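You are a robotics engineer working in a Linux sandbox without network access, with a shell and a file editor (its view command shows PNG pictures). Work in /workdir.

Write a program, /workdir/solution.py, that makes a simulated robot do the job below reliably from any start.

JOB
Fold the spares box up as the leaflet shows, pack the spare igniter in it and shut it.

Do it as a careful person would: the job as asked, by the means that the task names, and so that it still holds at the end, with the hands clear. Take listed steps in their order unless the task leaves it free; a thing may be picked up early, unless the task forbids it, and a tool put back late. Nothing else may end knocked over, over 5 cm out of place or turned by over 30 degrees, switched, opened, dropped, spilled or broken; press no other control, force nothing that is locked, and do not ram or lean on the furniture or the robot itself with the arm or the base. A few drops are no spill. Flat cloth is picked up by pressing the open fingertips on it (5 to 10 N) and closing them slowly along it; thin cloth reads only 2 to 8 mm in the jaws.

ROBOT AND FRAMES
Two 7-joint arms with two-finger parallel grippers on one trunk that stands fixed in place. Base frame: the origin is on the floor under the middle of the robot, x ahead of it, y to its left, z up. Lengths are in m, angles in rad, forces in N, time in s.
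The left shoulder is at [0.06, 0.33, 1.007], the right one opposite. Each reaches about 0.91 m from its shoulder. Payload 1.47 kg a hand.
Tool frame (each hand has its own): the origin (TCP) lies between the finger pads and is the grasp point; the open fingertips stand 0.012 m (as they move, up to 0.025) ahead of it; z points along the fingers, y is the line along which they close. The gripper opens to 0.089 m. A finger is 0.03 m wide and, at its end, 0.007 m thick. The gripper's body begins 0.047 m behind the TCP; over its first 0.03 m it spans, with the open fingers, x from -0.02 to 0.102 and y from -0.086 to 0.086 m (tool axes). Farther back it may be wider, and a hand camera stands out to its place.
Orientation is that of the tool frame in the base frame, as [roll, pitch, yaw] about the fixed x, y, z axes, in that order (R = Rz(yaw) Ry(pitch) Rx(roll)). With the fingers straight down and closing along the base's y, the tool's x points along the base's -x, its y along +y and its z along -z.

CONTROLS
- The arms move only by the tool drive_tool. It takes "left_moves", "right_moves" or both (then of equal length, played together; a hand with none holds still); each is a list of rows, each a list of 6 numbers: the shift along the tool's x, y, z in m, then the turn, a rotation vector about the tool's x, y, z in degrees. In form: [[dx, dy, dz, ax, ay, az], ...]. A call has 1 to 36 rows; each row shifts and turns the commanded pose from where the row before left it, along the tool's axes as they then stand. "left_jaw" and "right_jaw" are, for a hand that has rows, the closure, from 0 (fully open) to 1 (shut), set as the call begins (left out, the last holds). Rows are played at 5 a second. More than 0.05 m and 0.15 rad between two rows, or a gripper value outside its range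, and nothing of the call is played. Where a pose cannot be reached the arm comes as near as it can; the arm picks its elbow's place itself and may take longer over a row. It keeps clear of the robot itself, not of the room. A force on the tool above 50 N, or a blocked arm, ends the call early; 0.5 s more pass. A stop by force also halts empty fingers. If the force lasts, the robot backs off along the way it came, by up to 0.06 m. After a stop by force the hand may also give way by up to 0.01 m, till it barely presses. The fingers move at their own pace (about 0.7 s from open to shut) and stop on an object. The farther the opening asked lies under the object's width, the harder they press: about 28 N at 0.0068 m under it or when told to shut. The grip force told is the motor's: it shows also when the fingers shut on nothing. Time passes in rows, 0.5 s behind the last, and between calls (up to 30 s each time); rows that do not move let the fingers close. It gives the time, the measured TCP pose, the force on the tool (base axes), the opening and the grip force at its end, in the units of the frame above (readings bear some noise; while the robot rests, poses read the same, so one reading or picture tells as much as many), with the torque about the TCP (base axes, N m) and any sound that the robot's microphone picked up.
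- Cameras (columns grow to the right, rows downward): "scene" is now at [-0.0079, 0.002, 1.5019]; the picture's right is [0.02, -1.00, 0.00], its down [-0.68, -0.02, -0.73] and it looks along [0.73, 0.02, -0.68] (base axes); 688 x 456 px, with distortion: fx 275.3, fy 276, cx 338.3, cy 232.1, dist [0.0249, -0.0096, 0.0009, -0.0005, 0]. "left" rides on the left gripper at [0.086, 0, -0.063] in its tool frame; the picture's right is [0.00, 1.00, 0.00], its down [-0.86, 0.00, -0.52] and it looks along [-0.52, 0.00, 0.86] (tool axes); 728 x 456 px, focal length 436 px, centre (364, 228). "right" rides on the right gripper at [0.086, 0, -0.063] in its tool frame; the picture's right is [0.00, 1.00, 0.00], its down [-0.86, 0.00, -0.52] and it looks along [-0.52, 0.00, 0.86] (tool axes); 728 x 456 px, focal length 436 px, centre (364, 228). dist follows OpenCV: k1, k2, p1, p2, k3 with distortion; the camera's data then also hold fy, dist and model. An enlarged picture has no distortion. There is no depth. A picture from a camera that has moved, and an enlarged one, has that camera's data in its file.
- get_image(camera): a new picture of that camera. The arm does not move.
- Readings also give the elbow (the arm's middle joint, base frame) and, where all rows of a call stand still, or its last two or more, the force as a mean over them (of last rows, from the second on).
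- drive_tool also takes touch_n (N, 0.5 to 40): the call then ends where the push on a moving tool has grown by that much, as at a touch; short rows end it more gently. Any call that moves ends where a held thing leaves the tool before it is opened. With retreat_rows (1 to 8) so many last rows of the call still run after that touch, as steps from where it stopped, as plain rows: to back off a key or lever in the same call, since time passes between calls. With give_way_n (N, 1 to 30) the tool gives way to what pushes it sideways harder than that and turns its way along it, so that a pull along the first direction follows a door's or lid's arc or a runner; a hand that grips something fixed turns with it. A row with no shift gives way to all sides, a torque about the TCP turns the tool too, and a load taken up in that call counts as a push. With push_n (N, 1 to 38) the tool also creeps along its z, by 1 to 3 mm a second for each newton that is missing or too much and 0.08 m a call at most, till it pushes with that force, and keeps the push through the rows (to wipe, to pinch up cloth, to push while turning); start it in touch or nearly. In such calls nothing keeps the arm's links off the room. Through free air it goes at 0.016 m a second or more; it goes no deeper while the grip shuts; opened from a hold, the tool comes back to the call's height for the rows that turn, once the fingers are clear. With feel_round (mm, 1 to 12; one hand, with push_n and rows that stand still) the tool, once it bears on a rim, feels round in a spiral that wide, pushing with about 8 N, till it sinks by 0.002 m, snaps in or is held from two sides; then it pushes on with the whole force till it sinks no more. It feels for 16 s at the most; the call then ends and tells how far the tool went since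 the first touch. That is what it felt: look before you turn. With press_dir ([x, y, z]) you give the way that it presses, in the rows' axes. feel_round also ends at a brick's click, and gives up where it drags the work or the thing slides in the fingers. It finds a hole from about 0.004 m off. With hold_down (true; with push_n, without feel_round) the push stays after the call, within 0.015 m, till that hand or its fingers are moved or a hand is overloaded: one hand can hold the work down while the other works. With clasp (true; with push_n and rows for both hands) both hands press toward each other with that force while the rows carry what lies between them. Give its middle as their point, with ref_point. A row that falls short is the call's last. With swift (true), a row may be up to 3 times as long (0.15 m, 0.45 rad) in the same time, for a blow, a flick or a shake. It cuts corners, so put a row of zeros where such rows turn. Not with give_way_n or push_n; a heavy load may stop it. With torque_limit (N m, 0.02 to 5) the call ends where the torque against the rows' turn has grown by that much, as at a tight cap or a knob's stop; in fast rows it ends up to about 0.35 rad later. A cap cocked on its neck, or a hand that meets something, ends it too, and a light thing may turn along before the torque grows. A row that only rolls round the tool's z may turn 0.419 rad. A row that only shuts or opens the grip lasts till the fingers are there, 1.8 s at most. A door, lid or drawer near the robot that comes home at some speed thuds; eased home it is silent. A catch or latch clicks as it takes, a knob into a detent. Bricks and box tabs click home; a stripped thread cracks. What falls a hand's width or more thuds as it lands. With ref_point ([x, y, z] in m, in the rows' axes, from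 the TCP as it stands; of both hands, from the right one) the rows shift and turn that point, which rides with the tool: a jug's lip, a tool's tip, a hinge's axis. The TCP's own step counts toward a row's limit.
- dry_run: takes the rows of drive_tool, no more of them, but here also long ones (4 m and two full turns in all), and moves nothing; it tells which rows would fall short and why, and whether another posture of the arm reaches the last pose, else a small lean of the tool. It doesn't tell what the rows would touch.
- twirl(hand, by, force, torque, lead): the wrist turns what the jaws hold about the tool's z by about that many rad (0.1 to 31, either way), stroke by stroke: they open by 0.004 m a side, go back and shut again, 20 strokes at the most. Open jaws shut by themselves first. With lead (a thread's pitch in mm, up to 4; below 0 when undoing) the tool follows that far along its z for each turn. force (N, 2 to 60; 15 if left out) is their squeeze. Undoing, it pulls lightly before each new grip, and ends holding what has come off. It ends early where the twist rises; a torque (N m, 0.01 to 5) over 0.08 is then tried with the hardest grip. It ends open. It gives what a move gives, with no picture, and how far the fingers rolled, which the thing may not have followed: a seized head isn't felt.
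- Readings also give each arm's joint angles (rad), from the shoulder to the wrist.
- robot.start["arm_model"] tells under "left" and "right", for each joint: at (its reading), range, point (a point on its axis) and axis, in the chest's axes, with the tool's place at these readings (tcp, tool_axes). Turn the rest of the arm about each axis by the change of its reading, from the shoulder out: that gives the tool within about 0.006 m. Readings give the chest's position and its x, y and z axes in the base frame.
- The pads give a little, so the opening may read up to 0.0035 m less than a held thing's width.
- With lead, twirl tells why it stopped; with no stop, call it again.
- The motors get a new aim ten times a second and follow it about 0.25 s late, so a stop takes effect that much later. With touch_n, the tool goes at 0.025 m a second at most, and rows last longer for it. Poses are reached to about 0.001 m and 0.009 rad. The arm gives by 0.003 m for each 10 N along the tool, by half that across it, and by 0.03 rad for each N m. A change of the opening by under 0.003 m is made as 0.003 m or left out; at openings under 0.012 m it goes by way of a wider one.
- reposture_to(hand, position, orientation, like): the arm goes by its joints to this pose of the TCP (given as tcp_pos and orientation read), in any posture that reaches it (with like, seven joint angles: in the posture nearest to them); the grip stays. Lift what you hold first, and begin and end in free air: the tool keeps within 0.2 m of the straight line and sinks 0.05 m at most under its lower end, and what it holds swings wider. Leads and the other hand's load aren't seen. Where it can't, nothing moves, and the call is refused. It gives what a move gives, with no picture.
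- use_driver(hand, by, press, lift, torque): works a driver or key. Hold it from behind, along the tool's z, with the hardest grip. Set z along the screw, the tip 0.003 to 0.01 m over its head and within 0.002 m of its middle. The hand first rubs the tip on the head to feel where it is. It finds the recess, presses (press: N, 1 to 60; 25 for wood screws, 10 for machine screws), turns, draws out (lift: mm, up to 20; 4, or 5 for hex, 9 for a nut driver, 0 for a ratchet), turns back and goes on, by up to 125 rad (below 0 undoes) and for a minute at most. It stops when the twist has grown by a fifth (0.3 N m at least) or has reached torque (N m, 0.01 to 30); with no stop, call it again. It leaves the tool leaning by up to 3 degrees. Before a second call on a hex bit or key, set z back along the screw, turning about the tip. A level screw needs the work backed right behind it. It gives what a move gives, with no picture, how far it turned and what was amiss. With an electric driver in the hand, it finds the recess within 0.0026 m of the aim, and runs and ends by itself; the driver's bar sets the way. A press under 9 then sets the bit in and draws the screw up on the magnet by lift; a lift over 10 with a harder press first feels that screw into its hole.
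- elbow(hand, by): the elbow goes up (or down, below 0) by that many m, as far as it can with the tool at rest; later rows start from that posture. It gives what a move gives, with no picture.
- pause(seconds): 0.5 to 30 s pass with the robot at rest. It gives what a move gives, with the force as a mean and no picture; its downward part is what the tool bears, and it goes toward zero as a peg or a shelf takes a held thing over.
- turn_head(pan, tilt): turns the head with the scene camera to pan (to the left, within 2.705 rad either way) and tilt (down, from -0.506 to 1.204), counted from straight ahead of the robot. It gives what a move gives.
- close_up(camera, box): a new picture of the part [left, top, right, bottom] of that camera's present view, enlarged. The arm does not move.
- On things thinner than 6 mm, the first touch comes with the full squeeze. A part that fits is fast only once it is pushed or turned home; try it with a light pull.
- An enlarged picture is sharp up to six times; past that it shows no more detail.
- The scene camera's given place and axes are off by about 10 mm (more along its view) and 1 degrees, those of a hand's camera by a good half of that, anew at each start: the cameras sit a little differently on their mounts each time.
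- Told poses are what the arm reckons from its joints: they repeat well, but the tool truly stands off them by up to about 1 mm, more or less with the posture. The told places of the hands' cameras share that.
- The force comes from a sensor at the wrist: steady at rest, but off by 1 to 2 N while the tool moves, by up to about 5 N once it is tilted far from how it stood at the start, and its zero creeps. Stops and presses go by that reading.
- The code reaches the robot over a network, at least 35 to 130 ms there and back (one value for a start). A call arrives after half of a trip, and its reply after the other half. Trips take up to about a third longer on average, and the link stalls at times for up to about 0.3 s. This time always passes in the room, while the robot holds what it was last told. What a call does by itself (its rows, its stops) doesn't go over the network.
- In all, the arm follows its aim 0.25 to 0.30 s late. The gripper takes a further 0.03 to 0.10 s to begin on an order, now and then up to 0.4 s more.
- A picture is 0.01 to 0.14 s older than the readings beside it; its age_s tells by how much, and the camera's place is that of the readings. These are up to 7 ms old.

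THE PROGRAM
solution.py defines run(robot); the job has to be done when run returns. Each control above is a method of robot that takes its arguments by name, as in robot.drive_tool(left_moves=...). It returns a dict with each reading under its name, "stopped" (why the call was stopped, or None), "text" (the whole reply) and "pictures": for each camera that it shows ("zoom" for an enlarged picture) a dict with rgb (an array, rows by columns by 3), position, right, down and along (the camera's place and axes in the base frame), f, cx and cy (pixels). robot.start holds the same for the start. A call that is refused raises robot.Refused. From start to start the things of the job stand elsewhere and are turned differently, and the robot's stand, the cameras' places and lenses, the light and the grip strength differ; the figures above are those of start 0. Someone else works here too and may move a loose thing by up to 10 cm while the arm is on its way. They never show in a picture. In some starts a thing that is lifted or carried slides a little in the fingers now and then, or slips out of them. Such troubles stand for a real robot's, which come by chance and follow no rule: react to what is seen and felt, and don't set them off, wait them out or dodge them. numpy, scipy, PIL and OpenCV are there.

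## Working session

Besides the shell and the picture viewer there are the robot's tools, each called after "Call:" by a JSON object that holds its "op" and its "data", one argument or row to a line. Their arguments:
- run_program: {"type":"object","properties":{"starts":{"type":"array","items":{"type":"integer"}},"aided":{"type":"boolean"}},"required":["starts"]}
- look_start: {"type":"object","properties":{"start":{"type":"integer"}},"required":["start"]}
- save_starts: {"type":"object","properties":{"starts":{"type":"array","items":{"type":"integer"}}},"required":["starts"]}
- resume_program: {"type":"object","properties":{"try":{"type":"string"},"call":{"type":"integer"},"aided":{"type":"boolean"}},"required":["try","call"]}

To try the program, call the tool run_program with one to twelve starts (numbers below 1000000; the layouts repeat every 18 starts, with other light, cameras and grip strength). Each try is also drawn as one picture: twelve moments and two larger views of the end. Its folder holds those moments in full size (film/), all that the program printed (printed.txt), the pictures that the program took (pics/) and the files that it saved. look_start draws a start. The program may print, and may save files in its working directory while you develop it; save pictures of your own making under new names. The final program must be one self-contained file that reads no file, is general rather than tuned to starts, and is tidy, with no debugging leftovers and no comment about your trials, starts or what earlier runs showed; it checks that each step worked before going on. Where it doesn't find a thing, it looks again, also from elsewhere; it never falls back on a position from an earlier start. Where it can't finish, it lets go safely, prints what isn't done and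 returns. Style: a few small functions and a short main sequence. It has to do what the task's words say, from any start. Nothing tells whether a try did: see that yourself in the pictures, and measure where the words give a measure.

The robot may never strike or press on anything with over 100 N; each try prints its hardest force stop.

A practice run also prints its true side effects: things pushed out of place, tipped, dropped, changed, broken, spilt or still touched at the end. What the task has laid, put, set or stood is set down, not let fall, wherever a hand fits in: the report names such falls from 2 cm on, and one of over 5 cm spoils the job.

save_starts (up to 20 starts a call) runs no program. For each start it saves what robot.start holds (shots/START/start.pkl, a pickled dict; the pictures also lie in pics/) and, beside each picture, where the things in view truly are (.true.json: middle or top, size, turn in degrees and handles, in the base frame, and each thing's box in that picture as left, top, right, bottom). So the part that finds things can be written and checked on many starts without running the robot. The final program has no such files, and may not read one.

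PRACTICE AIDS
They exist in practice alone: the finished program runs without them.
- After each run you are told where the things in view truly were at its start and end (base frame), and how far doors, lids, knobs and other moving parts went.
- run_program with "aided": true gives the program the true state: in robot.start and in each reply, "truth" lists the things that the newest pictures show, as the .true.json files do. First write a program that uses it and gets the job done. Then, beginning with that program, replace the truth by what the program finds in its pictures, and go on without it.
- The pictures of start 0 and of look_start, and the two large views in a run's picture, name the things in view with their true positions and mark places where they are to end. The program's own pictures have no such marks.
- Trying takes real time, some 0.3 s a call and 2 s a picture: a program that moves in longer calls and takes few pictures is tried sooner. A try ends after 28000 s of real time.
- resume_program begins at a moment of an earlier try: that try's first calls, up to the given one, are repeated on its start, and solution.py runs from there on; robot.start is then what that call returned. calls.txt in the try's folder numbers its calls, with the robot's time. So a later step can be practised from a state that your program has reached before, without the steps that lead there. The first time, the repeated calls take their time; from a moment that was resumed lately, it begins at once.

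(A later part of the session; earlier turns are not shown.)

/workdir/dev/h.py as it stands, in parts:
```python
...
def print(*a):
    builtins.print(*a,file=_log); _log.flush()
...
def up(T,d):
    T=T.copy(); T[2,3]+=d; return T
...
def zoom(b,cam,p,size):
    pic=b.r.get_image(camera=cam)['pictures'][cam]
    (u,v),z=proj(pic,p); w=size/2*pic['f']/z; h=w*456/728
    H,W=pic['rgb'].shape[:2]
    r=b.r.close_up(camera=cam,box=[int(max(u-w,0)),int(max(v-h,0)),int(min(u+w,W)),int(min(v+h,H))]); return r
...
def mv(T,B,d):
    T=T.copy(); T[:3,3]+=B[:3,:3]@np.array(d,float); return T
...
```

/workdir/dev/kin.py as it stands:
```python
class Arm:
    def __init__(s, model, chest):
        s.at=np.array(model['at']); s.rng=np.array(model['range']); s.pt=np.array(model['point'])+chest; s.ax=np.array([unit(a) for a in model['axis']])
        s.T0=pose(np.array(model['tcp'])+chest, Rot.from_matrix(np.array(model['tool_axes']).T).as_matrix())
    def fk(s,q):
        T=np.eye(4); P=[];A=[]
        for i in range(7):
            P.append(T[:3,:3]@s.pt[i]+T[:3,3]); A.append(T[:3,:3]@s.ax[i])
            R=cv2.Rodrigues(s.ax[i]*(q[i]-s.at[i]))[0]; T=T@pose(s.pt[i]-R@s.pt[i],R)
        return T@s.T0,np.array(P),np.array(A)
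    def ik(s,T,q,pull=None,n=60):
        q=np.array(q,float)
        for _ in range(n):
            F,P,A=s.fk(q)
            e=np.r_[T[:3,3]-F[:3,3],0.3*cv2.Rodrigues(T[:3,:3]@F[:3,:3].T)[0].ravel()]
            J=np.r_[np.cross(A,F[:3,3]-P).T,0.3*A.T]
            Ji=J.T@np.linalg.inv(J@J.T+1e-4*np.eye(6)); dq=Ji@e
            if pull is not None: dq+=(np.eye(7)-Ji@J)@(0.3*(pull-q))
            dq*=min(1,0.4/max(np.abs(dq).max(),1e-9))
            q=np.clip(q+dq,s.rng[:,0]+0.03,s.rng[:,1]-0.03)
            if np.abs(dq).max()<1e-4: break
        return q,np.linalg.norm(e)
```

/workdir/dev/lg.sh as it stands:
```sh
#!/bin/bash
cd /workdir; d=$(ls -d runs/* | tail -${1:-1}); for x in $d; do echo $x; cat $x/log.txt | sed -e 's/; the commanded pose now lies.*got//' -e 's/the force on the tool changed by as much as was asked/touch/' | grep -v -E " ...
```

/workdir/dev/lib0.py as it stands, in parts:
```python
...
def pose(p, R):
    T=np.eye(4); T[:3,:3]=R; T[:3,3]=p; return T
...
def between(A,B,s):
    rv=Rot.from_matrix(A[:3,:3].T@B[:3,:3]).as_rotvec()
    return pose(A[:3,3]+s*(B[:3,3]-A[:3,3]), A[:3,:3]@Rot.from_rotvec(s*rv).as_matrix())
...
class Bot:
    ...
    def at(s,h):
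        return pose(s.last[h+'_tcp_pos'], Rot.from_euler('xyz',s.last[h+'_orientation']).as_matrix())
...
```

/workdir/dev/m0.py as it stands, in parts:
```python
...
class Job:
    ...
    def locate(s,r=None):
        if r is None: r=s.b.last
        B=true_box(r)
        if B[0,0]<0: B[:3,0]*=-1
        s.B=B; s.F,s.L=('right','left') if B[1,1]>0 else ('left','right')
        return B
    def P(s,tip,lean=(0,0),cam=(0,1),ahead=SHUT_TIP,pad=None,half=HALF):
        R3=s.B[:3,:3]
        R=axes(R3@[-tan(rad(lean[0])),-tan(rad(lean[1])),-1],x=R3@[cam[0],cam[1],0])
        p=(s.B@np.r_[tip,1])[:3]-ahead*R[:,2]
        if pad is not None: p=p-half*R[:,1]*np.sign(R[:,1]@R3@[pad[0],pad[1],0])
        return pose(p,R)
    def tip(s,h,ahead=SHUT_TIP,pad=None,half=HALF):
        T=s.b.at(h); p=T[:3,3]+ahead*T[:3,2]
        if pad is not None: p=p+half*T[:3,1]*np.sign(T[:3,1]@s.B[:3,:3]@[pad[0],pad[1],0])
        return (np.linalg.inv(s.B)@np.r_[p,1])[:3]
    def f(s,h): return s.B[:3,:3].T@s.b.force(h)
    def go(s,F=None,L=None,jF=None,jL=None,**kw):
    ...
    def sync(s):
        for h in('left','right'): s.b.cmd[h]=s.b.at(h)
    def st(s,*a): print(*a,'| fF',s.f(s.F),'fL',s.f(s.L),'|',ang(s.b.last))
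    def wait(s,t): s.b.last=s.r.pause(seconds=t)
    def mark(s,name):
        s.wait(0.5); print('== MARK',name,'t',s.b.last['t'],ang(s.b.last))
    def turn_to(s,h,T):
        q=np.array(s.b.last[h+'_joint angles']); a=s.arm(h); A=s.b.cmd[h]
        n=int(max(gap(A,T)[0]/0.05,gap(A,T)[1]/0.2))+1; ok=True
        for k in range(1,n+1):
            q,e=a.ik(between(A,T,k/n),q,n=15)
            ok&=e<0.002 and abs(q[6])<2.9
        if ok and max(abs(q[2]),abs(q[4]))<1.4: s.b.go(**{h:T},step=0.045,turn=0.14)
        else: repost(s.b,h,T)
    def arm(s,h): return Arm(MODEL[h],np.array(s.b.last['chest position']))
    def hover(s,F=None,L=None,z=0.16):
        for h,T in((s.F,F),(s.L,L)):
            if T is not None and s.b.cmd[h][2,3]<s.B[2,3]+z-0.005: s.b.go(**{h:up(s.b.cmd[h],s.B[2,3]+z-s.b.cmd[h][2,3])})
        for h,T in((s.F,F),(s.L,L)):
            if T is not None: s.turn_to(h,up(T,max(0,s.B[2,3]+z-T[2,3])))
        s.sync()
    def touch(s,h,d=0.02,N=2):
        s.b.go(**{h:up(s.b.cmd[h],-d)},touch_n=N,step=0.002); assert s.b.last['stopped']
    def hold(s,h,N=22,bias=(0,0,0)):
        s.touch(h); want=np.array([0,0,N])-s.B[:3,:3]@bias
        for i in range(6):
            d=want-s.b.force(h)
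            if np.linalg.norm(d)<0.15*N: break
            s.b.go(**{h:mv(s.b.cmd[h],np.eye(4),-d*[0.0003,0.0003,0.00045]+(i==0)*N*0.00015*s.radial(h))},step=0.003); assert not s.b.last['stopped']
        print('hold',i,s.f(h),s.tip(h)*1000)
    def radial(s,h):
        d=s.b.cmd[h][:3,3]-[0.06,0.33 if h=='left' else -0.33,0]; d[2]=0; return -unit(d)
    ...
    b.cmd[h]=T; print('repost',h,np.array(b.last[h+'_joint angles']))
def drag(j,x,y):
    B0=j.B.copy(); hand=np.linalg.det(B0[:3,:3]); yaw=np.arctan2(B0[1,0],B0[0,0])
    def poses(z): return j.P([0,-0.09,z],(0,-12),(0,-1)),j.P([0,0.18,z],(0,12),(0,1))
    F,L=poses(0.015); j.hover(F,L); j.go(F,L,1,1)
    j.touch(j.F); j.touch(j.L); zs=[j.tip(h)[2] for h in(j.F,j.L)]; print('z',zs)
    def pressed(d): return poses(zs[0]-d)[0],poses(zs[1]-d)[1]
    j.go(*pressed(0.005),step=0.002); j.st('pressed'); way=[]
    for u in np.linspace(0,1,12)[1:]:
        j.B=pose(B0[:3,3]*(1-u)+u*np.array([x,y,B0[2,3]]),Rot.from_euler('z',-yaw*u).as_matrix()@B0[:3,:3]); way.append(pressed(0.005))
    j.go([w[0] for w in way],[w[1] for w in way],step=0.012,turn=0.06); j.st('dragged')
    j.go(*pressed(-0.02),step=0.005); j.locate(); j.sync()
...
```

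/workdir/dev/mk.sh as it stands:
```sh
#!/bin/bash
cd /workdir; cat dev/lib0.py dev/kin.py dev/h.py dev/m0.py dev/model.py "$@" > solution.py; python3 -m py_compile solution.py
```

View /workdir/pics/t.png

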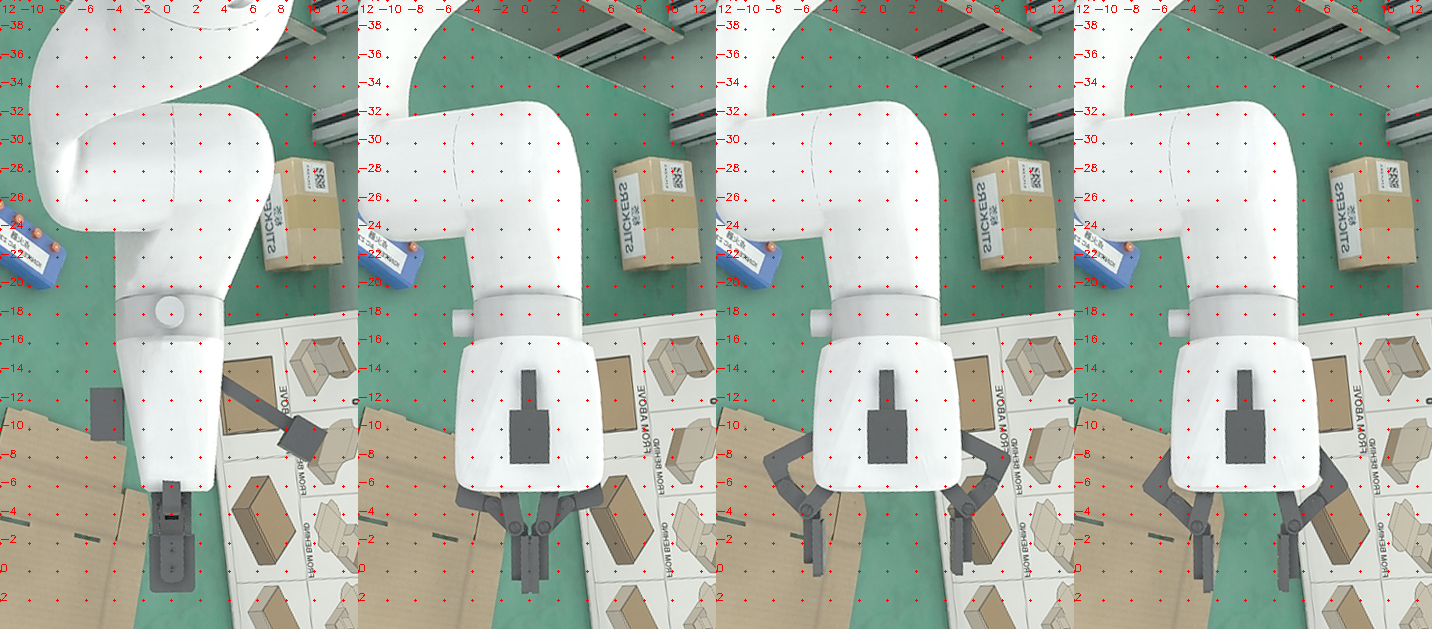

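```bash
cd /workdir
cat > dev/clear.py <<'EOF'
def hand_boxes(jaw):
    h=0.0444*(1-jaw); t=0.012+0.013*min(1,jaw*2); w=0.052+0.034*(1-jaw)
    return [(-.015,.015,h,h+.013,-.02,t-.007),(-.015,.015,-h-.013,-h,-.02,t-.007),(-.015,.015,h,h+.006,0,t),(-.015,.015,-h-.006,-h,0,t),(-.013,.013,-w,w,-.09,-.036),(-.028,.028,-.052,.052,-.1,-.047),(-.036,.036,-.052,.052,-.155,-.1),(-.057,-.033,-.02,.02,-.12,-.083),(.073,.108,-.014,.014,-.1,-.066),(.033,.08,-.006,.006,-.13,-.09),(-.045,.045,-.045,.045,-.23,-.155),(-.07,.07,-.07,.07,-.32,-.23)]
def box_pts(bx):
    return np.concatenate([np.stack(np.meshgrid(*[np.linspace(b[2*i],b[2*i+1],max(2,int((b[2*i+1]-b[2*i])/0.02)+1)) for i in range(3)]),-1).reshape(-1,3) for b in bx])
def clear(TA,ja,TB,jb):
    best=(9,0)
    for T1,j1,T2,j2 in((TA,ja,TB,jb),(TB,jb,TA,ja)):
        D=np.linalg.inv(T2)@T1; p=box_pts(hand_boxes(j1))@D[:3,:3].T+D[:3,3]
        for k,b in enumerate(hand_boxes(j2)):
            b=np.array(b); e=np.maximum(b[0::2]-p,p-b[1::2]); d=np.linalg.norm(np.maximum(e,0),axis=1)+np.minimum(e.max(1),0)
            best=min(best,(d.min(),k))
    return best
_go=Bot.go
def go_checked(s,left=None,right=None,jaw=None,**kw):
    s.jaw=getattr(s,'jaw',{h:float(np.clip(1-s.last[h+'_opening']/0.0887,0,1)) for h in('left','right')}); s.jaw.update(jaw or {})
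    W={h:[s.cmd[h]]+([] if w is None else [w] if isinstance(w,np.ndarray) and w.ndim==2 else list(w)) for h,w in(('left',left),('right',right))}
    n=max(len(w) for w in W.values()); worst=(9,0)
    if np.linalg.norm(s.cmd['left'][:3,3]-s.cmd['right'][:3,3])<0.8:
      for i in range(1,n):
        for u in(0.5,1):
            T={h:between(w[min(i-1,len(w)-1)],w[min(i,len(w)-1)],u) for h,w in W.items()}
            if np.linalg.norm(T['left'][:3,3]-T['right'][:3,3])<0.3: worst=min(worst,clear(T['left'],s.jaw['left'],T['right'],s.jaw['right'])+(i,))
    if worst[0]<0.008: print('   CLEAR %.0f mm part %d way %d'%(worst[0]*1000,worst[1],worst[2]))
    assert worst[0]>-0.006,'hands would meet'
    return _go(s,left,right,jaw=jaw,**kw)
Bot.go=go_checked
EOF
sed -i 's#dev/m0.py dev/model.py#dev/clear.py dev/m0.py dev/model.py#' dev/mk.sh
python3 - <<'EOF'
import re
s=open('/workdir/dev/m0.py').read()
s=s[:s.index('def drag(')]
s=s.replace('''    def hover(s,F=None,L=None,z=0.16):
        for h,T in((s.F,F),(s.L,L)):
            if T is not None and s.b.cmd[h][2,3]<s.B[2,3]+z-0.005: s.b.go(**{h:up(s.b.cmd[h],s.B[2,3]+z-s.b.cmd[h][2,3])})
        for h,T in((s.F,F),(s.L,L)):
            if T is not None: s.turn_to(h,up(T,max(0,s.B[2,3]+z-T[2,3])))
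        s.sync()
''','''    def above(s,h,T,z):
        p=np.linalg.inv(s.B)@T[:,3]; d=np.zeros(3); d[2]=max(0,z-p[2])
        d[1]=min(0,-0.09-p[1]) if h==s.F else max(0,0.11-p[1])
        return mv(T,s.B,d)
    def leave(s,F=True,L=True,z=0.14):
        w={h:[up(s.b.cmd[h],0)]*2 for h in(s.F,s.L)}
        for h,on in((s.F,F),(s.L,L)):
            if on:
                A=s.above(h,s.b.cmd[h],z); dz=A[2,3]-s.b.cmd[h][2,3]
                w[h]=[up(between(s.b.cmd[h],A,0.3),dz*0.4),A]
        s.go(w[s.F] if F else None,w[s.L] if L else None,step=0.03)
    def hover(s,F=None,L=None,z=0.14):
        s.leave(F is not None,L is not None,z)
        for h,T in((s.F,F),(s.L,L)):
            if T is not None: s.turn_to(h,s.above(h,T,z)); s.b.cmd[h]=s.b.at(h)
    def enter(s,F=None,L=None,jF=None,jL=None,z=0.14):
        s.hover(F,L,z); w={}
        for h,T in((s.F,F),(s.L,L)):
            A=s.b.cmd[h]
            w[h]=None if T is None else [up(between(T,A,0.3),(A[2,3]-T[2,3])*0.4),T]
        s.go(w[s.F],w[s.L],jF,jL,step=0.025)
''')
s=s.replace("    def radial","    def unhold(s,h):\n        s.b.go(**{h:up(s.b.at(h),0.012)},step=0.005); s.b.cmd[h]=s.b.at(h)\n    def radial")
open('/workdir/dev/m0.py','w').write(s)
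EOF
cat > dev/s1.py <<'EOF'
def drag(j,x,y):
    B0=j.B.copy(); yaw=np.arctan2(B0[1,0],B0[0,0])
    def poses(z): return j.P([0,-0.09,z],(0,-12),(0,-1)),j.P([0,0.18,z],(0,12),(0,1))
    j.enter(*poses(0.015),1,1,z=0.06)
    j.touch(j.F); j.touch(j.L); zs=[j.tip(h)[2] for h in(j.F,j.L)]; print('z',zs)
    def pressed(d): return poses(zs[0]-d)[0],poses(zs[1]-d)[1]
    j.go(*pressed(0.004),step=0.002); j.st('pressed'); way=[]
    for u in np.linspace(0,1,13)[1:]:
        j.B=pose(B0[:3,3]*(1-u)+u*np.array([x,y,B0[2,3]]),Rot.from_euler('z',-yaw*u).as_matrix()@B0[:3,:3]); way.append(pressed(0.004))
    j.go([w[0] for w in way],[w[1] for w in way],step=0.005,turn=0.03); j.st('dragged')
    j.go(*pressed(-0.02),step=0.005); j.locate(); j.sync()
def side(j,s):
    Y=-0.012; n=(s,0)
    def pad(p,ly=0): return j.P(p,(6*s,ly),(0,-1),OPEN_TIP,n)
    H=j.P([-0.02*s,0.012,0.02],(0,26),(0,1)); F=pad([s*0.145,Y,0.012])
    j.enter(F,H,0,1)
    j.go(up(F,-0.013),touch_n=2,step=0.002); z0=j.tip(j.F,OPEN_TIP,n)[2]; print('z0',z0)
    j.hold(j.L,24,(2*s,0,0))
    j.go(pad([s*0.137,Y,z0-0.0005]),step=0.003)
    for i in range(10):
        j.go(mv(j.b.cmd[j.F],j.B,[-s*0.002,0,-0.0001]))
        if s*j.f(j.F)[0]>10: break
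    c=j.tip(j.F,OPEN_TIP,n); h0=j.tip(j.L); j.st('contact',i,c*1000)
    C=j.b.cmd[j.F]; r=0.048; way=[]
    for a in rad(np.arange(5,46,5)):
        way.append(mv(C,j.B,[-s*(r*(1-cos(a))+min(a/rad(15),1)*0.003),0,r*sin(a)+0.002]))
    j.go(way,step=0.002); j.st('45',j.tip(j.F,OPEN_TIP,n)*1000)
    hx=s*c[0]-0.048+s*(j.tip(j.L)-h0)[0]; print('hinge',hx); z0=max(z0,0)
    def arc(a):
        r=np.interp(a,[45,90],[0.047,0.039]); e=np.interp(a,[45,70],[0.006,0]); A=rad(a); u=np.interp(a,[55,105],[0,1])
        x=hx+0.0015*sin(A)+(0.048 if a<85 else r)*cos(A)-e
        return pad([s*x,Y-0.015*u,z0+0.0005+r*sin(A)-0.0015*cos(A)],-14*u)
    for grp in([55,65,75],[85,95,105],[115,125,135],[142]):
        j.go([arc(a) for a in grp],step=0.004); j.st(grp[-1])
    for i in range(6):
        if np.linalg.norm(j.f(j.F))>12: break
        j.go(arc(145+3*i)); j.st(145+3*i)
    j.wait(12); j.st('held')
    j.go([arc(a) for a in(135,120,105,90)]+[mv(arc(90),j.B,[s*0.02,0,0.0]),mv(arc(90),j.B,[s*0.02,0,0.03])],step=0.01); j.st('released')
    j.unhold(j.L); j.locate(); j.sync()
EOF
cat > dev/e3.py <<'EOF'
def run(robot):
    j=Job(robot)
    for i in range(3):
        drag(j,0.485,0.04); j.mark('dragged')
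        if np.linalg.norm(j.B[:2,3]-[0.485,0.04])<0.007 and abs(j.B[1,0])<0.04: break
    side(j,-1); j.mark('near')
    side(j,1); j.mark('far')
EOF
dev/mk.sh dev/s1.py dev/e3.py
```

```text
(no output)
```

Call:
{"op": "run_program", "data": {
  "starts": [8],
  "aided": true
}}

```text
start 8: the program ran to its end; ended at 149 s after 77 calls; force stops 0; side effects: none; picture: runs/021_start8/film.png
truly, at the start (base frame, m): spares box middle [0.561, 0.11, 0.741], turned 14.0 degrees; spare igniter middle [0.523, -0.232, 0.756], turned -156.0 degrees; spares box inside top [0.56, 0.111, 0.743], turned 14.0 degrees; spares box back wall middle [0.539, 0.198, 0.741], turned to -0.0 degrees (shut 90.0, open 0.0); spares box left back ear middle [0.432, 0.171, 0.741], turned to 0.0 degrees (shut 90.0, open 0.0); spares box lid middle [0.519, 0.281, 0.741], turned to -0.0 degrees (shut 90.0, open 0.0); spares box left lid wing middle [0.421, 0.26, 0.741], turned to 0.0 degrees (shut 90.0, open 0.0); spares box left side middle [0.453, 0.083, 0.741], turned to 0.0 degrees (shut 90.0, open 0.0); spares box lid flap middle [0.499, 0.36, 0.741], turned to 0.0 degrees (shut 90.0, open 0.0); spares box right back ear middle [0.646, 0.224, 0.741], turned to 0.0 degrees (shut 90.0, open 0.0); spares box right lid wing middle [0.615, 0.308, 0.741], turned to 0.0 degrees (shut 90.0, open 0.0); spares box right side middle [0.668, 0.136, 0.741], turned to 0.0 degrees (shut 90.0, open 0.0); spares box front wall middle [0.582, 0.022, 0.741], turned to -0.0 degrees (shut 90.0, open 0.0); spares box left front ear middle [0.475, -0.006, 0.741], turned to -0.0 degrees (shut 90.0, open 0.0); spares box wall top middle [0.589, -0.005, 0.741], turned to -0.0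 degrees (shut 90.0, open 0.0); spares box inner wall middle [0.595, -0.031, 0.741], turned to 0.0 degrees (shut 90.0, open 0.0)
truly, at the end (base frame, m): spares box middle [0.49, 0.043, 0.742], turned 1.0 degrees; spare igniter middle [0.523, -0.232, 0.756], turned -156.0 degrees; spares box inside top [0.49, 0.044, 0.743], turned 1.0 degrees; spares box left side middle [0.402, 0.042, 0.766], turned to 87.3 degrees (shut 90.0, open 0.0); spares box back wall middle [0.489, 0.133, 0.741], turned to 0.0 degrees (shut 90.0, open 0.0); spares box right side middle [0.598, 0.044, 0.751], turned to 22.4 degrees (shut 90.0, open 0.0); spares box left back ear middle [0.395, 0.131, 0.765], turned to -13.3 degrees (shut 90.0, open 0.0); spares box right front ear middle [0.599, -0.048, 0.751], turned to 0.0 degrees (shut 90.0, open 0.0); spares box front wall middle [0.491, -0.048, 0.741], turned to -0.0 degrees (shut 90.0, open 0.0); spares box left front ear middle [0.396, -0.05, 0.765], turned to -13.4 degrees (shut 90.0, open 0.0); spares box wall top middle [0.491, -0.075, 0.742], turned to 0.4 degrees (shut 90.0, open 0.0); spares box right back ear middle [0.597, 0.134, 0.751], turned to 0.1 degrees (shut 90.0, open 0.0); spares box lid middle [0.488, 0.219, 0.741], turned to -0.0 degrees (shut 90.0, open 0.0); spares box inner wall middle [0.491, -0.102, 0.742], turned to -0.0 degrees (shut 90.0, open 0.0); spares box left lid wing middle [0.388, 0.221, 0.742], turned to 0.1 degrees (shut 90.0, open 0.0); spares box right lid wing middle [0.587, 0.223, 0.742], turned to 0.1 degrees (shut 90.0, open 0.0)
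truly, parts that move: spares box back wall turns from 90 (shut) to 0 (open) degrees: -0 at the start, -0 to 0.1 on the way, 0 at the end; spares box left back ear turns from 90 (shut) to 0 (open) degrees: 0 at the start, -27.9 to 0.1 on the way, -13.3 at the end; spares box lid turns from 90 (shut) to 0 (open) degrees: -0 at the start, -0.1 to -0 on the way, -0 at the end; spares box left lid wing turns from 90 (shut) to 0 (open) degrees: 0 at the start, 0 to 0.1 on the way, 0.1 at the end; spares box left side turns from 90 (shut) to 0 (open) degrees: 0 at the start, 0 to 146.7 on the way, 87.3 at the end; spares box lid flap turns from 90 (shut) to 0 (open) degrees: 0 at the start, 0 to 0.1 on the way, 0.1 at the end; spares box right back ear turns from 90 (shut) to 0 (open) degrees: 0 at the start, 0 to 0.1 on the way, 0.1 at the end; spares box right lid wing turns from 90 (shut) to 0 (open) degrees: 0 at the start, 0 to 0.1 on the way, 0.1 at the end
```

```bash
cd /workdir && dev/lg.sh | cut -c1-200 | grep -v ': touch$'
```

```text
runs/021_start8
repost right [ 0.7   0.7  -0.22  1.58  0.45  0.87  1.58]
repost left [ 0.46  0.24 -0.43  2.31  0.54  0.61  1.41]
z [np.float64(0.005580940330305761), np.float64(0.005244058877490132)]
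pressed | fF [-2.45 -0.74  6.1 ] fL [-1.41  0.14  7.5 ] |  | [0.561, 0.11, 0.741] 14.0 0
dragged | fF [2.2 0.8 5.3] fL [1.4 3.2 7.9] |  | [0.503, 0.049, 0.742] 3.0 0
== MARK dragged t 28.6  | [0.501, 0.048, 0.742] 3.0 0
z [np.float64(0.0056762941553808455), np.float64(0.005438855074814564)]
pressed | fF [-0.39  0.12  5.8 ] fL [-3.38  0.46  9.2 ] |  | [0.502, 0.048, 0.741] 3.0 0
dragged | fF [2.2 0.4 5.3] fL [2.3 2.1 5.3] |  | [0.491, 0.042, 0.742] 1.0 0
== MARK dragged t 42.8  | [0.489, 0.041, 0.742] 1.0 0
z0 -0.0007698402753327782
   CLEAR 8 mm part 11 way 1
   CLEAR 7 mm part 11 way 1
   CLEAR 6 mm part 11 way 1
   CLEAR 6 mm part 11 way 1
hold 3 [-0.4 -0.1 22.5] [20.2  12.04  8.35]
   CLEAR 6 mm part 11 way 1
   CLEAR 6 mm part 11 way 1
   CLEAR 6 mm part 11 way 1
   CLEAR 6 mm part 11 way 1
   CLEAR 5 mm part 5 way 1
   CLEAR 5 mm part 5 way 1
   CLEAR 5 mm part 5 way 1
contact 5 [-132.44  -11.21   -1.37] | fF [-10.93  -2.78   4.4 ] fL [ 1.9  -0.02 21.2 ] |  | [0.491, 0.042, 0.741] 1.0 0
   CLEAR 5 mm part 5 way 1
45 [-113.26  -11.79   35.28] | fF [-9.05 -4.2   5.4 ] fL [ 5.9  -0.17 19.1 ] | LS=50 | [0.494, 0.042, 0.741] 1.0 0
hinge 0.08187717409771265
   CLEAR 6 mm part 5 way 3
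75 | fF [-3.08  1.84  0.9 ] fL [ 5.9  -0.47 19.1 ] | LS=72 | [0.494, 0.042, 0.741] 1.0 0
105 | fF [-2.78  1.93  1.7 ] fL [ 5.5  -0.36 19.4 ] | LS=104 | [0.494, 0.042, 0.741] 1.0 0
135 | fF [-4.19  0.65  3.2 ] fL [ 5.8  -0.47 18.9 ] | lbe=-1 lfe=-1 LS=135 | [0.494, 0.042, 0.741] 1.0 0
142 | fF [-6.59  0.87  6.1 ] fL [ 5.79 -0.57 19.2 ] | lbe=-7 lfe=-7 LS=139 | [0.494, 0.042, 0.741] 1.0 0
145 | fF [-7.19  0.68  6.8 ] fL [ 5.89 -0.67 19.1 ] | lbe=-14 lfe=-14 LS=141 | [0.494, 0.042, 0.741] 1.0 0
148 | fF [-8.71 -0.6   7.9 ] fL [ 5.69 -0.56 18.8 ] | lbe=-18 lfe=-18 LS=143 | [0.494, 0.042, 0.741] 1.0 0
151 | fF [-9.52 -1.79  9.2 ] fL [ 5.9  -0.47 19.  ] | lbe=-23 lfe=-23 LS=145 | [0.494, 0.042, 0.741] 1.0 0
held | fF [-8.51 -0.6   7.6 ] fL [ 6.   -0.37 18.8 ] | lbe=-28 lfe=-28 LS=147 | [0.494, 0.042, 0.741] 2.0 0
released | fF [-0.  -0.1 -0.5] fL [ 5.4  -0.16 19.4 ] | lbe=-13 lfe=-13 LS=88 | [0.494, 0.042, 0.741] 2.0 0
== MARK near t 95.4 lbe=-13 lfe=-13 LS=87 | [0.491, 0.043, 0.741] 1.0 0
z0 0.0008301597246671566
   CLEAR 7 mm part 11 way 1
hold 2 [-4.38  1.01 22.9 ] [-19.74  13.18   8.26]
   CLEAR 5 mm part 11 way 1
   CLEAR 5 mm part 11 way 1
   CLEAR 5 mm part 11 way 1
   CLEAR 5 mm part 11 way 1
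   CLEAR 5 mm part 11 way 1
   CLEAR 5 mm part 11 way 1
contact 4 [133.39 -13.1    3.13] | fF [10.44  1.44 -0.3 ] fL [-4.58  0.92 23.2 ] | lbe=-13 lfe=-13 RS=3 LS=87 | [0.491, 0.042, 0.741] 1.0 0
   CLEAR 5 mm part 11 way 1
45 [113.42 -14.32  39.25] | fF [ 5.95 -1.95  1.9 ] fL [-5.49  0.64 23.6 ] | lbe=-13 lfe=-13 RS=53 LS=87 | [0.49, 0.042, 0.741] 1.0 0
hinge 0.08472699327048643
75 | fF [-0.01 -0.3  -0.1 ] fL [-5.39  0.64 23.4 ] | lbe=-13 lfe=-13 RS=22 LS=87 | [0.49, 0.042, 0.741] 1.0 0
105 | fF [-0.11 -0.5   0.  ] fL [-5.09  0.33 22.8 ] | lbe=-13 lfe=-13 RS=22 LS=87 | [0.49, 0.042, 0.741] 1.0 0
135 | fF [-0.22 -0.59  0.1 ] fL [-4.79  0.32 22.8 ] | lbe=-13 lfe=-13 RS=22 LS=87 | [0.49, 0.042, 0.741] 1.0 0
142 | fF [-0.1 -0.1  0.1] fL [-5.    0.03 23.1 ] | lbe=-13 lfe=-13 RS=22 LS=87 | [0.49, 0.042, 0.741] 1.0 0
145 | fF [-0.01 -0.2  -0.2 ] fL [-4.8   0.02 22.7 ] | lbe=-13 lfe=-13 RS=22 LS=87 | [0.49, 0.042, 0.741] 1.0 0
148 | fF [-0.01 -0.3  -0.3 ] fL [-4.6   0.22 22.7 ] | lbe=-13 lfe=-13 RS=22 LS=87 | [0.49, 0.042, 0.741] 1.0 0
151 | fF [ 0.09 -0.4  -0.1 ] fL [-4.79  0.42 23.  ] | lbe=-13 lfe=-13 RS=22 LS=87 | [0.49, 0.042, 0.741] 1.0 0
154 | fF [-0.11 -0.4  -0.3 ] fL [-4.6   0.22 22.8 ] | lbe=-13 lfe=-13 RS=22 LS=87 | [0.49, 0.042, 0.741] 1.0 0
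157 | fF [-0.21 -0.49  0.3 ] fL [-4.5   0.21 22.6 ] | lbe=-13 lfe=-13 RS=22 LS=87 | [0.49, 0.042, 0.741] 1.0 0
160 | fF [ 0.29 -0.51 -0.3 ] fL [-4.7   0.12 22.8 ] | lbe=-13 lfe=-13 RS=22 LS=87 | [0.49, 0.042, 0.741] 1.0 0
held | fF [ 0.18 -0.7  -0.3 ] fL [-4.1  0.2 22.6] | lbe=-13 lfe=-13 RS=22 LS=87 | [0.49, 0.042, 0.741] 1.0 0
released | fF [-0.21 -0.29  0.  ] fL [-3.9  0.1 22.3] | lbe=-13 lfe=-13 RS=22 LS=87 | [0.49, 0.042, 0.741] 1.0 0
== MARK far t 148.8 lbe=-13 lfe=-13 RS=22 LS=87 | [0.49, 0.043, 0.742] 1.0 0
```

```bash
cd /workdir && cat > dev/s1.py <<'EOF'
def drag(j,x,y):
    B0=j.B.copy(); yaw=np.arctan2(B0[1,0],B0[0,0])
    def poses(z): return j.P([0,-0.09,z],(0,-12),(0,-1)),j.P([0,0.18,z],(0,12),(0,1))
    j.enter(*poses(0.015),1,1,z=0.06)
    j.touch(j.F); j.touch(j.L); zs=[j.tip(h)[2] for h in(j.F,j.L)]
    def pressed(d): return poses(zs[0]-d)[0],poses(zs[1]-d)[1]
    j.go(*pressed(0.004),step=0.002); way=[]
    for u in np.linspace(0,1.2,13)[1:]:
        j.B=pose(B0[:3,3]*(1-u)+u*np.array([x,y,B0[2,3]]),Rot.from_euler('z',-yaw*u).as_matrix()@B0[:3,:3]); way.append(pressed(0.004))
    j.go([w[0] for w in way],[w[1] for w in way],step=0.008,turn=0.05)
    j.go(*pressed(-0.02),step=0.005); j.locate(); j.sync()
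def feel_edge(j,h,n,N,floor):
    "push the pad toward the hinge until it bears with N"
    n3=np.r_[n,0]
    for i in range(12):
        f=j.f(h)
        if f@n3>N: return
        j.go(**{'F' if h==j.F else 'L':mv(j.b.cmd[h],j.B,-n3*np.clip((N+1.5-f@n3)*0.0005,0.0008,0.002)+[0,0,floor*np.clip((f[2]-3)*0.00025,-0.0007,0.0007)])})
    print('NO EDGE')
def pry(j,h,n,r,top,extra=0.003):
    C=j.b.cmd[h]; n3=np.r_[n,0]; way=[]
    for a in rad(np.linspace(0,top,9)[1:]):
        way.append(mv(C,j.B,-n3*(r*(1-cos(a))+min(r*a/0.012,1)*extra)+[0,0,r*sin(a)+0.002]))
    j.b.go(**{h:way},step=0.002)
def side(j,s):
    Y=-0.014; n=(s,0)
    def pad(p,ly=0): return j.P(p,(6*s,ly),(0,-1),OPEN_TIP,n)
    H=j.P([-0.02*s,0.016,0.02],(0,27),(0,1)); F=pad([s*0.145,Y,0.012])
    j.enter(F,H,0,1)
    floor=bool(j.go(up(F,-0.019),touch_n=2,step=0.002)['stopped']); z0=j.tip(j.F,OPEN_TIP,n)[2]; print('z0',z0)
    j.hold(j.L,24,(2*s,0,0))
    j.go(pad([s*0.138,Y,z0-0.0005]),step=0.003)
    feel_edge(j,j.F,n,10 if floor else 6,floor)
    c=j.tip(j.F,OPEN_TIP,n); h0=j.tip(j.L); j.st('contact',c*1000)
    if floor:
        pry(j,j.F,n,0.048,40); j.st('pried',j.tip(j.F,OPEN_TIP,n)*1000)
        j.go([mv(j.b.cmd[j.F],j.B,[s*0.03,0,-0.012]),pad([s*0.14,Y,0.003])],step=0.006); j.st('rest')
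    hx=s*c[0]-0.048+s*(j.tip(j.L)-h0)[0]; print('hinge',hx)
    def arc(a):
        A=rad(a); r=np.interp(a,[80,95],[0.048,0.039]); e=np.interp(a,[45,80],[0.0045,0.001]); u=np.interp(a,[50,100],[0,1])
        x=hx+0.0015*sin(A)+r*cos(A)-e; z=0.0015+r*sin(A)-0.0015*cos(A)-np.interp(a,[0,40,80,95],[0.006,0.009,0.009,0])
        return pad([s*x,Y-0.015*u,z],-14*u)
    for grp in([10,20,30][0:] if floor else [0,10,20,30],[40,50,60],[70,80,95],[110,125,135],[141]):
        j.go([arc(a) for a in grp],step=0.003); j.st(grp[-1])
    for i in range(6):
        if np.linalg.norm(j.f(j.F))>8: break
        j.go(arc(143+2*i)); j.st(143+2*i)
    j.wait(12); j.st('held')
    j.go([arc(a) for a in(135,120,105,90)]+[mv(arc(90),j.B,[s*0.02,0,0.0]),mv(arc(90),j.B,[s*0.02,0,0.03])],step=0.01); j.st('released')
    j.unhold(j.L); j.locate(); j.sync()
def ears(j,e):
    "e=-1 front, +1 back"
    push,keep=('F','L') if e<0 else ('L','F'); hp,hk=getattr(j,push),getattr(j,keep)
    def arc(s,a,out=0,z=0.024):
        A=rad(a); d=np.array([-s*sin(A),e*cos(A)]); n=np.array([s*cos(A),e*sin(A)])
        w=max(0.015*abs(n[1])+0.006*abs(n[0]),0.008*abs(n[1])+0.013*abs(n[0]))
        return j.P(np.r_[np.array([s*0.087,e*0.063])+0.037*d+(0.0015+w+out)*n,z],(0,15*e),(0,e))
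    j.enter(**{keep:j.P([0,-e*0.016,0.02],(0,-27*e),(0,-e)),push:arc(-1,-20,0.008,0.07)},jF=1,jL=1)
    j.hold(hk,12)
    for s in(-1,1):
        j.go(**{push:[arc(s,-20,0.008,0.07),arc(s,-20,0.008)]},step=0.025)
        for grp in([0,20,40,60,80,100],[120,135,148]):
            j.go(**{push:[arc(s,a) for a in grp]},step=0.008); j.st('ear',s,grp[-1])
        j.wait(12)
        j.go(**{push:[arc(s,a) for a in(130,110,90)]+[arc(s,75,0.008),arc(s,75,0.008,0.07)]},step=0.012); j.st('free')
    j.unhold(hk); j.locate(); j.sync()
EOF
cat > dev/e3.py <<'EOF'
def run(robot):
    j=Job(robot)
    for i in range(3):
        drag(j,0.485,0.04); j.mark('dragged')
        if np.linalg.norm(j.B[:2,3]-[0.485,0.04])<0.007 and abs(j.B[1,0])<0.04: break
    side(j,-1); j.mark('near')
    side(j,1); j.mark('far')
    ears(j,1); j.mark('back ears')
    ears(j,-1); j.leave(); j.mark('front ears')
    zoom(j.b,'scene',j.B[:3,3]+[0,0.04,0],0.55)
EOF
sed -i "s/if worst\[0\]<0.008: print/if worst[0]<0.004: print/" dev/clear.py
dev/mk.sh dev/s1.py dev/e3.py
```

```text
(no output)
```

Call:
{"op": "run_program", "data": {
  "starts": [8],
  "aided": true
}}

```text
start 8: the program ran to its end; ended at 279 s after 122 calls; force stops 1, the hardest at 50 N; side effects: none; picture: runs/022_start8/film.png
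truly, at the start (base frame, m): spares box middle [0.561, 0.11, 0.741], turned 14.0 degrees; spare igniter middle [0.523, -0.232, 0.756], turned -156.0 degrees; spares box inside top [0.56, 0.111, 0.743], turned 14.0 degrees; spares box back wall middle [0.539, 0.198, 0.741], turned to -0.0 degrees (shut 90.0, open 0.0); spares box left back ear middle [0.432, 0.171, 0.741], turned to 0.0 degrees (shut 90.0, open 0.0); spares box lid middle [0.519, 0.281, 0.741], turned to -0.0 degrees (shut 90.0, open 0.0); spares box left lid wing middle [0.421, 0.26, 0.741], turned to 0.0 degrees (shut 90.0, open 0.0); spares box left side middle [0.453, 0.083, 0.741], turned to 0.0 degrees (shut 90.0, open 0.0); spares box lid flap middle [0.499, 0.36, 0.741], turned to 0.0 degrees (shut 90.0, open 0.0); spares box right back ear middle [0.646, 0.224, 0.741], turned to 0.0 degrees (shut 90.0, open 0.0); spares box right lid wing middle [0.615, 0.308, 0.741], turned to 0.0 degrees (shut 90.0, open 0.0); spares box right side middle [0.668, 0.136, 0.741], turned to 0.0 degrees (shut 90.0, open 0.0); spares box front wall middle [0.582, 0.022, 0.741], turned to -0.0 degrees (shut 90.0, open 0.0); spares box left front ear middle [0.475, -0.006, 0.741], turned to -0.0 degrees (shut 90.0, open 0.0); spares box wall top middle [0.589, -0.005, 0.741], turned to -0.0 degrees (shut 90.0, open 0.0); spares box inner wall middle [0.595, -0.031, 0.741], turned to 0.0 degrees (shut 90.0, open 0.0)
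truly, at the end (base frame, m): spares box middle [0.56, 0.031, 0.741], turned 2.0 degrees; spare igniter middle [0.523, -0.232, 0.756], turned -156.0 degrees; spares box inside top [0.56, 0.033, 0.743], turned 2.0 degrees; spares box left back ear middle [0.47, 0.118, 0.766], turned to 5.6 degrees (shut 90.0, open 0.0); spares box inner wall middle [0.565, -0.114, 0.743], turned to 1.2 degrees (shut 90.0, open 0.0); spares box wall top middle [0.564, -0.087, 0.742], turned to 1.2 degrees (shut 90.0, open 0.0); spares box back wall middle [0.556, 0.122, 0.741], turned to -0.0 degrees (shut 90.0, open 0.0); spares box front wall middle [0.563, -0.06, 0.742], turned to 0.1 degrees (shut 90.0, open 0.0); spares box right front ear middle [0.655, -0.058, 0.765], turned to -5.3 degrees (shut 90.0, open 0.0); spares box left front ear middle [0.475, -0.065, 0.766], turned to 2.5 degrees (shut 90.0, open 0.0); spares box lid middle [0.553, 0.207, 0.741], turned to 0.0 degrees (shut 90.0, open 0.0); spares box right back ear middle [0.648, 0.125, 0.765], turned to -5.3 degrees (shut 90.0, open 0.0); spares box left side middle [0.471, 0.028, 0.766], turned to 83.3 degrees (shut 90.0, open 0.0); spares box left lid wing middle [0.453, 0.206, 0.742], turned to 0.3 degrees (shut 90.0, open 0.0); spares box right side middle [0.649, 0.035, 0.766], turned to 84.0 degrees (shut 90.0, open 0.0); spares box right lid wing middle [0.653, 0.214, 0.742], turned to 0.2 degrees (shut 90.0, open 0.0)
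truly, parts that move: spares box back wall turns from 90 (shut) to 0 (open) degrees: -0 at the start, -11.1 to 0.1 on the way, -0 at the end; spares box left back ear turns from 90 (shut) to 0 (open) degrees: 0 at the start, -11.4 to 20.7 on the way, 5.6 at the end; spares box lid turns from 90 (shut) to 0 (open) degrees: -0 at the start, -0.1 to 8.2 on the way, 0 at the end; spares box left lid wing turns from 90 (shut) to 0 (open) degrees: 0 at the start, 0 to 0.4 on the way, 0.3 at the end; spares box left side turns from 90 (shut) to 0 (open) degrees: 0 at the start, 0 to 140 on the way, 83.3 at the end; spares box lid flap turns from 90 (shut) to 0 (open) degrees: 0 at the start, 0 to 0.2 on the way, 0.2 at the end; spares box right back ear turns from 90 (shut) to 0 (open) degrees: 0 at the start, -16.8 to 0.1 on the way, -5.3 at the end; spares box right lid wing turns from 90 (shut) to 0 (open) degrees: 0 at the start, 0 to 0.2 on the way, 0.2 at the end
```

```bash
cd /workdir && dev/lg.sh | cut -c1-200 | grep -v ': touch$'
```

```text
runs/022_start8
repost right [ 0.7   0.7  -0.22  1.57  0.46  0.87  1.57]
repost left [ 0.44  0.24 -0.41  2.32  0.53  0.61  1.42]
== MARK dragged t 25.7  | [0.497, 0.038, 0.742] 2.0 0
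== MARK dragged t 40.3  | [0.487, 0.04, 0.742] 0.0 0
z0 -0.006169873415068694
hold 3 [-1.1   0.41 22.9 ] [19.17 15.89  8.4 ]
contact [-131.27  -14.     -7.84] | fF [-10.73  -2.6    4.6 ] fL [ 1.5   0.39 21.1 ] |  | [0.489, 0.04, 0.741] 1.0 0
pried [-116.55  -15.07   25.13] | fF [-10.03  -2.71   4.5 ] fL [ 5.1  -0.25 19.2 ] | LS=43 | [0.491, 0.04, 0.741] 1.0 0
rest | fF [ 0.2 -0.  -0.1] fL [ 4.8  -0.15 19.6 ] | LS=18 | [0.491, 0.04, 0.741] 1.0 0
hinge 0.08126080166747222
30 | fF [-2.29  0.92 -1.5 ] fL [ 4.8  -0.05 19.6 ] | LS=36 | [0.491, 0.04, 0.741] 1.0 0
60 | fF [-2.68  1.73 -1.1 ] fL [ 4.9  -0.15 19.4 ] | LS=62 | [0.491, 0.04, 0.741] 1.0 0
95 | fF [-3.18  1.83  1.3 ] fL [ 4.7  -0.34 19.6 ] | LS=96 | [0.491, 0.04, 0.741] 1.0 0
135 | fF [-4.99  1.45  2.4 ] fL [ 4.9  -0.45 19.2 ] | lbe=-1 lfe=-1 LS=135 | [0.491, 0.04, 0.741] 1.0 0
141 | fF [-7.5  -0.33  4.7 ] fL [ 4.89 -0.65 19.  ] | lbe=-8 lfe=-8 LS=139 | [0.491, 0.04, 0.741] 1.0 0
held | fF [-6.2  -0.44  3.9 ] fL [ 5.1  -0.15 19.3 ] | lbe=-11 lfe=-11 LS=140 | [0.491, 0.04, 0.741] 2.0 0
released | fF [-0.  -0.2  0.2] fL [ 4.8  -0.25 19.4 ] | lbe=-1 lfe=-1 LS=83 | [0.491, 0.04, 0.741] 2.0 0
== MARK near t 99.2 lbe=-1 lfe=-1 LS=83 | [0.488, 0.041, 0.741] 2.0 0
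z0 0.0008302011493058759
hold 2 [-4.57  1.02 23.  ] [-20.82  16.45   8.47]
contact [133.81 -15.16   1.03] | fF [10.62  0.61  0.2 ] fL [-5.18  0.84 23.5 ] | lbe=-1 lfe=-1 LS=83 | [0.489, 0.04, 0.741] 1.0 0
pried [118.48 -16.53  34.33] | fF [ 7.54 -2.21  2.3 ] fL [-5.58  0.65 23.4 ] | lbe=-1 lfe=-1 RS=45 LS=83 | [0.488, 0.04, 0.741] 1.0 0
rest | fF [ 0.1  0.1 -0.2] fL [-5.29  0.54 23.2 ] | lbe=-1 lfe=-1 RS=19 LS=83 | [0.488, 0.04, 0.741] 1.0 0
hinge 0.08520469749298386
30 | fF [ 3.3   0.11 -0.9 ] fL [-5.49  0.45 23.4 ] | lbe=-1 lfe=-1 RS=37 LS=83 | [0.488, 0.04, 0.741] 1.0 0
60 | fF [ 3.34  1.51 -1.3 ] fL [-4.98  0.64 23.2 ] | lbe=-1 lfe=-1 RS=62 LS=83 | [0.488, 0.04, 0.741] 1.0 0
95 | fF [ 3.34  1.51 -1.  ] fL [-4.69  0.33 22.8 ] | lbe=-1 lfe=-1 RS=96 LS=83 | [0.488, 0.04, 0.741] 1.0 0
135 | fF [3.52 0.5  0.7 ] fL [-4.7   0.13 22.8 ] | lbe=-1 lfe=-1 RS=134 LS=83 | [0.488, 0.039, 0.741] 1.0 0
141 | fF [5.33 0.96 2.6 ] fL [-4.6   0.13 22.9 ] | rbe=-2 lbe=-1 rfe=-2 lfe=-1 RS=136 LS=83 | [0.488, 0.039, 0.741] 1.0 0
143 | fF [5.62 0.75 3.  ] fL [-4.7   0.13 22.7 ] | rbe=-4 lbe=-1 rfe=-4 lfe=-1 RS=137 LS=83 | [0.488, 0.039, 0.741] 1.0 0
145 | fF [4.21 0.39 4.6 ] fL [-4.4   0.02 22.8 ] | rbe=-6 lbe=-1 rfe=-6 lfe=-1 RS=138 LS=83 | [0.488, 0.039, 0.741] 1.0 0
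147 | fF [6.01 0.34 3.7 ] fL [-4.5   0.12 22.7 ] | rbe=-8 lbe=-1 rfe=-8 lfe=-1 RS=139 LS=83 | [0.488, 0.039, 0.741] 1.0 0
149 | fF [5.01 0.16 5.8 ] fL [-4.6   0.03 22.6 ] | rbe=-11 lbe=-1 rfe=-11 lfe=-1 RS=140 LS=83 | [0.488, 0.039, 0.741] 1.0 0
151 | fF [ 5.4  -0.15  6.3 ] fL [-4.4   0.02 22.9 ] | rbe=-13 lbe=-1 rfe=-13 lfe=-1 RS=141 LS=83 | [0.488, 0.039, 0.741] 1.0 0
held | fF [ 4.89 -0.33  6.  ] fL [-4.4  -0.08 22.7 ] | rbe=-17 lbe=-1 rfe=-17 lfe=-1 RS=142 LS=83 | [0.488, 0.039, 0.741] 1.0 0
released | fF [ 0.19 -0.31 -0.6 ] fL [-4.21 -0.29 22.5 ] | rbe=-5 lbe=-1 rfe=-5 lfe=-1 RS=85 LS=83 | [0.488, 0.039, 0.741] 1.0 0
== MARK far t 159.4 rbe=-5 lbe=-1 rfe=-5 lfe=-1 RS=85 LS=83 | [0.487, 0.04, 0.741] 1.0 0
hold 5 [ 0.41  1.   11.  ] [ -0.64 -15.37   8.9 ]
ear -1 100 | fF [ 4.04 -8.33 14.2 ] fL [-7.   14.05  7.8 ] | BW=-11 LID=8 rbe=-5 lbe=21 rfe=-5 lfe=-4 RS=84 LS=122 FW=3 WT=1 | [0.502, 0.025, 0.745] -7.0 3
STOP stopped in row 3 (right hand): the force on the tool passed its limit at 50 N (the readings are from after the stop); the commanded pose is now the measured one
ear -1 148 | fF [-0.1 -0.5 -0.3] fL [0.3 0.1 0.5] | rbe=-5 lbe=8 rfe=-5 lfe=-1 RS=84 LS=94 FW=1 WT=1 | [0.521, 0.017, 0.742] -11.0 0
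free | fF [-0.3 -0.5  0.3] fL [0.5 0.5 0.3] | rbe=-5 lbe=7 rfe=-5 lfe=-1 RS=84 LS=83 FW=1 WT=1 | [0.53, 0.011, 0.742] -10.0 0
ear 1 100 | fF [-0.2 -0.6  0. ] fL [0.1 0.2 0.7] | rbe=-5 lbe=7 rfe=-5 lfe=-1 RS=84 LS=83 FW=1 WT=1 | [0.53, 0.011, 0.742] -10.0 0
ear 1 148 | fF [-0.1 -0.5  0. ] fL [0.1 0.3 0.5] | rbe=-5 lbe=7 rfe=-5 lfe=-1 RS=84 LS=83 FW=1 WT=1 | [0.53, 0.011, 0.742] -10.0 0
free | fF [-0.21 -0.8   0.  ] fL [0.4 0.2 0.3] | rbe=-5 lbe=7 lfe=-1 RS=84 LS=83 FW=1 WT=1 | [0.53, 0.011, 0.742] -10.0 0
== MARK back ears t 218.7 rbe=-5 lbe=7 rfe=-5 lfe=-1 RS=84 LS=83 FW=1 WT=1 | [0.53, 0.011, 0.742] -10.0 0
hold 2 [-1.14  0.1  11.3 ] [-0.06 16.3   8.65]
ear -1 100 | fF [-5.08 -7.92  3.  ] fL [ 4.2   4.92 10.1 ] | LID=1 rbe=-5 lbe=6 rfe=-5 lfe=14 RS=84 LS=107 FW=-3 WT=1 IW=2 | [0.554, 0.026, 0.743] 1.0 1
ear -1 148 | fF [-0.81 -1.16  0.6 ] fL [ 0.87  4.22 10.7 ] | rbe=-5 lbe=6 rfe=-5 RS=84 LS=106 WT=1 IW=1 | [0.561, 0.033, 0.741] 2.0 0
free | fF [-0.1  -0.02 -0.1 ] fL [1.53 2.81 9.7 ] | rbe=-5 lbe=6 rfe=-5 lfe=3 RS=84 LS=83 WT=1 IW=1 | [0.561, 0.032, 0.741] 2.0 0
ear 1 100 | fF [ 0.33 -0.14  0.  ] fL [1.7  2.44 9.6 ] | rbe=-5 lbe=6 rfe=-5 lfe=2 RS=84 LS=83 WT=1 IW=1 | [0.561, 0.032, 0.741] 2.0 0
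ear 1 148 | fF [ 0.15 -0.28 -0.3 ] fL [1.5 2.4 9.9] | rbe=-5 lbe=6 rfe=-5 lfe=2 RS=84 LS=83 WT=1 IW=1 | [0.561, 0.032, 0.741] 2.0 0
free | fF [ 0.39  0.07 -0.4 ] fL [1.5 2.4 9.6] | rbe=-5 lbe=6 rfe=-5 lfe=2 RS=84 LS=83 WT=1 IW=1 | [0.561, 0.031, 0.741] 2.0 0
== MARK front ears t 278.6 rbe=-5 lbe=6 rfe=-5 lfe=2 RS=84 LS=83 WT=1 IW=1 | [0.56, 0.031, 0.741] 2.0 0
```

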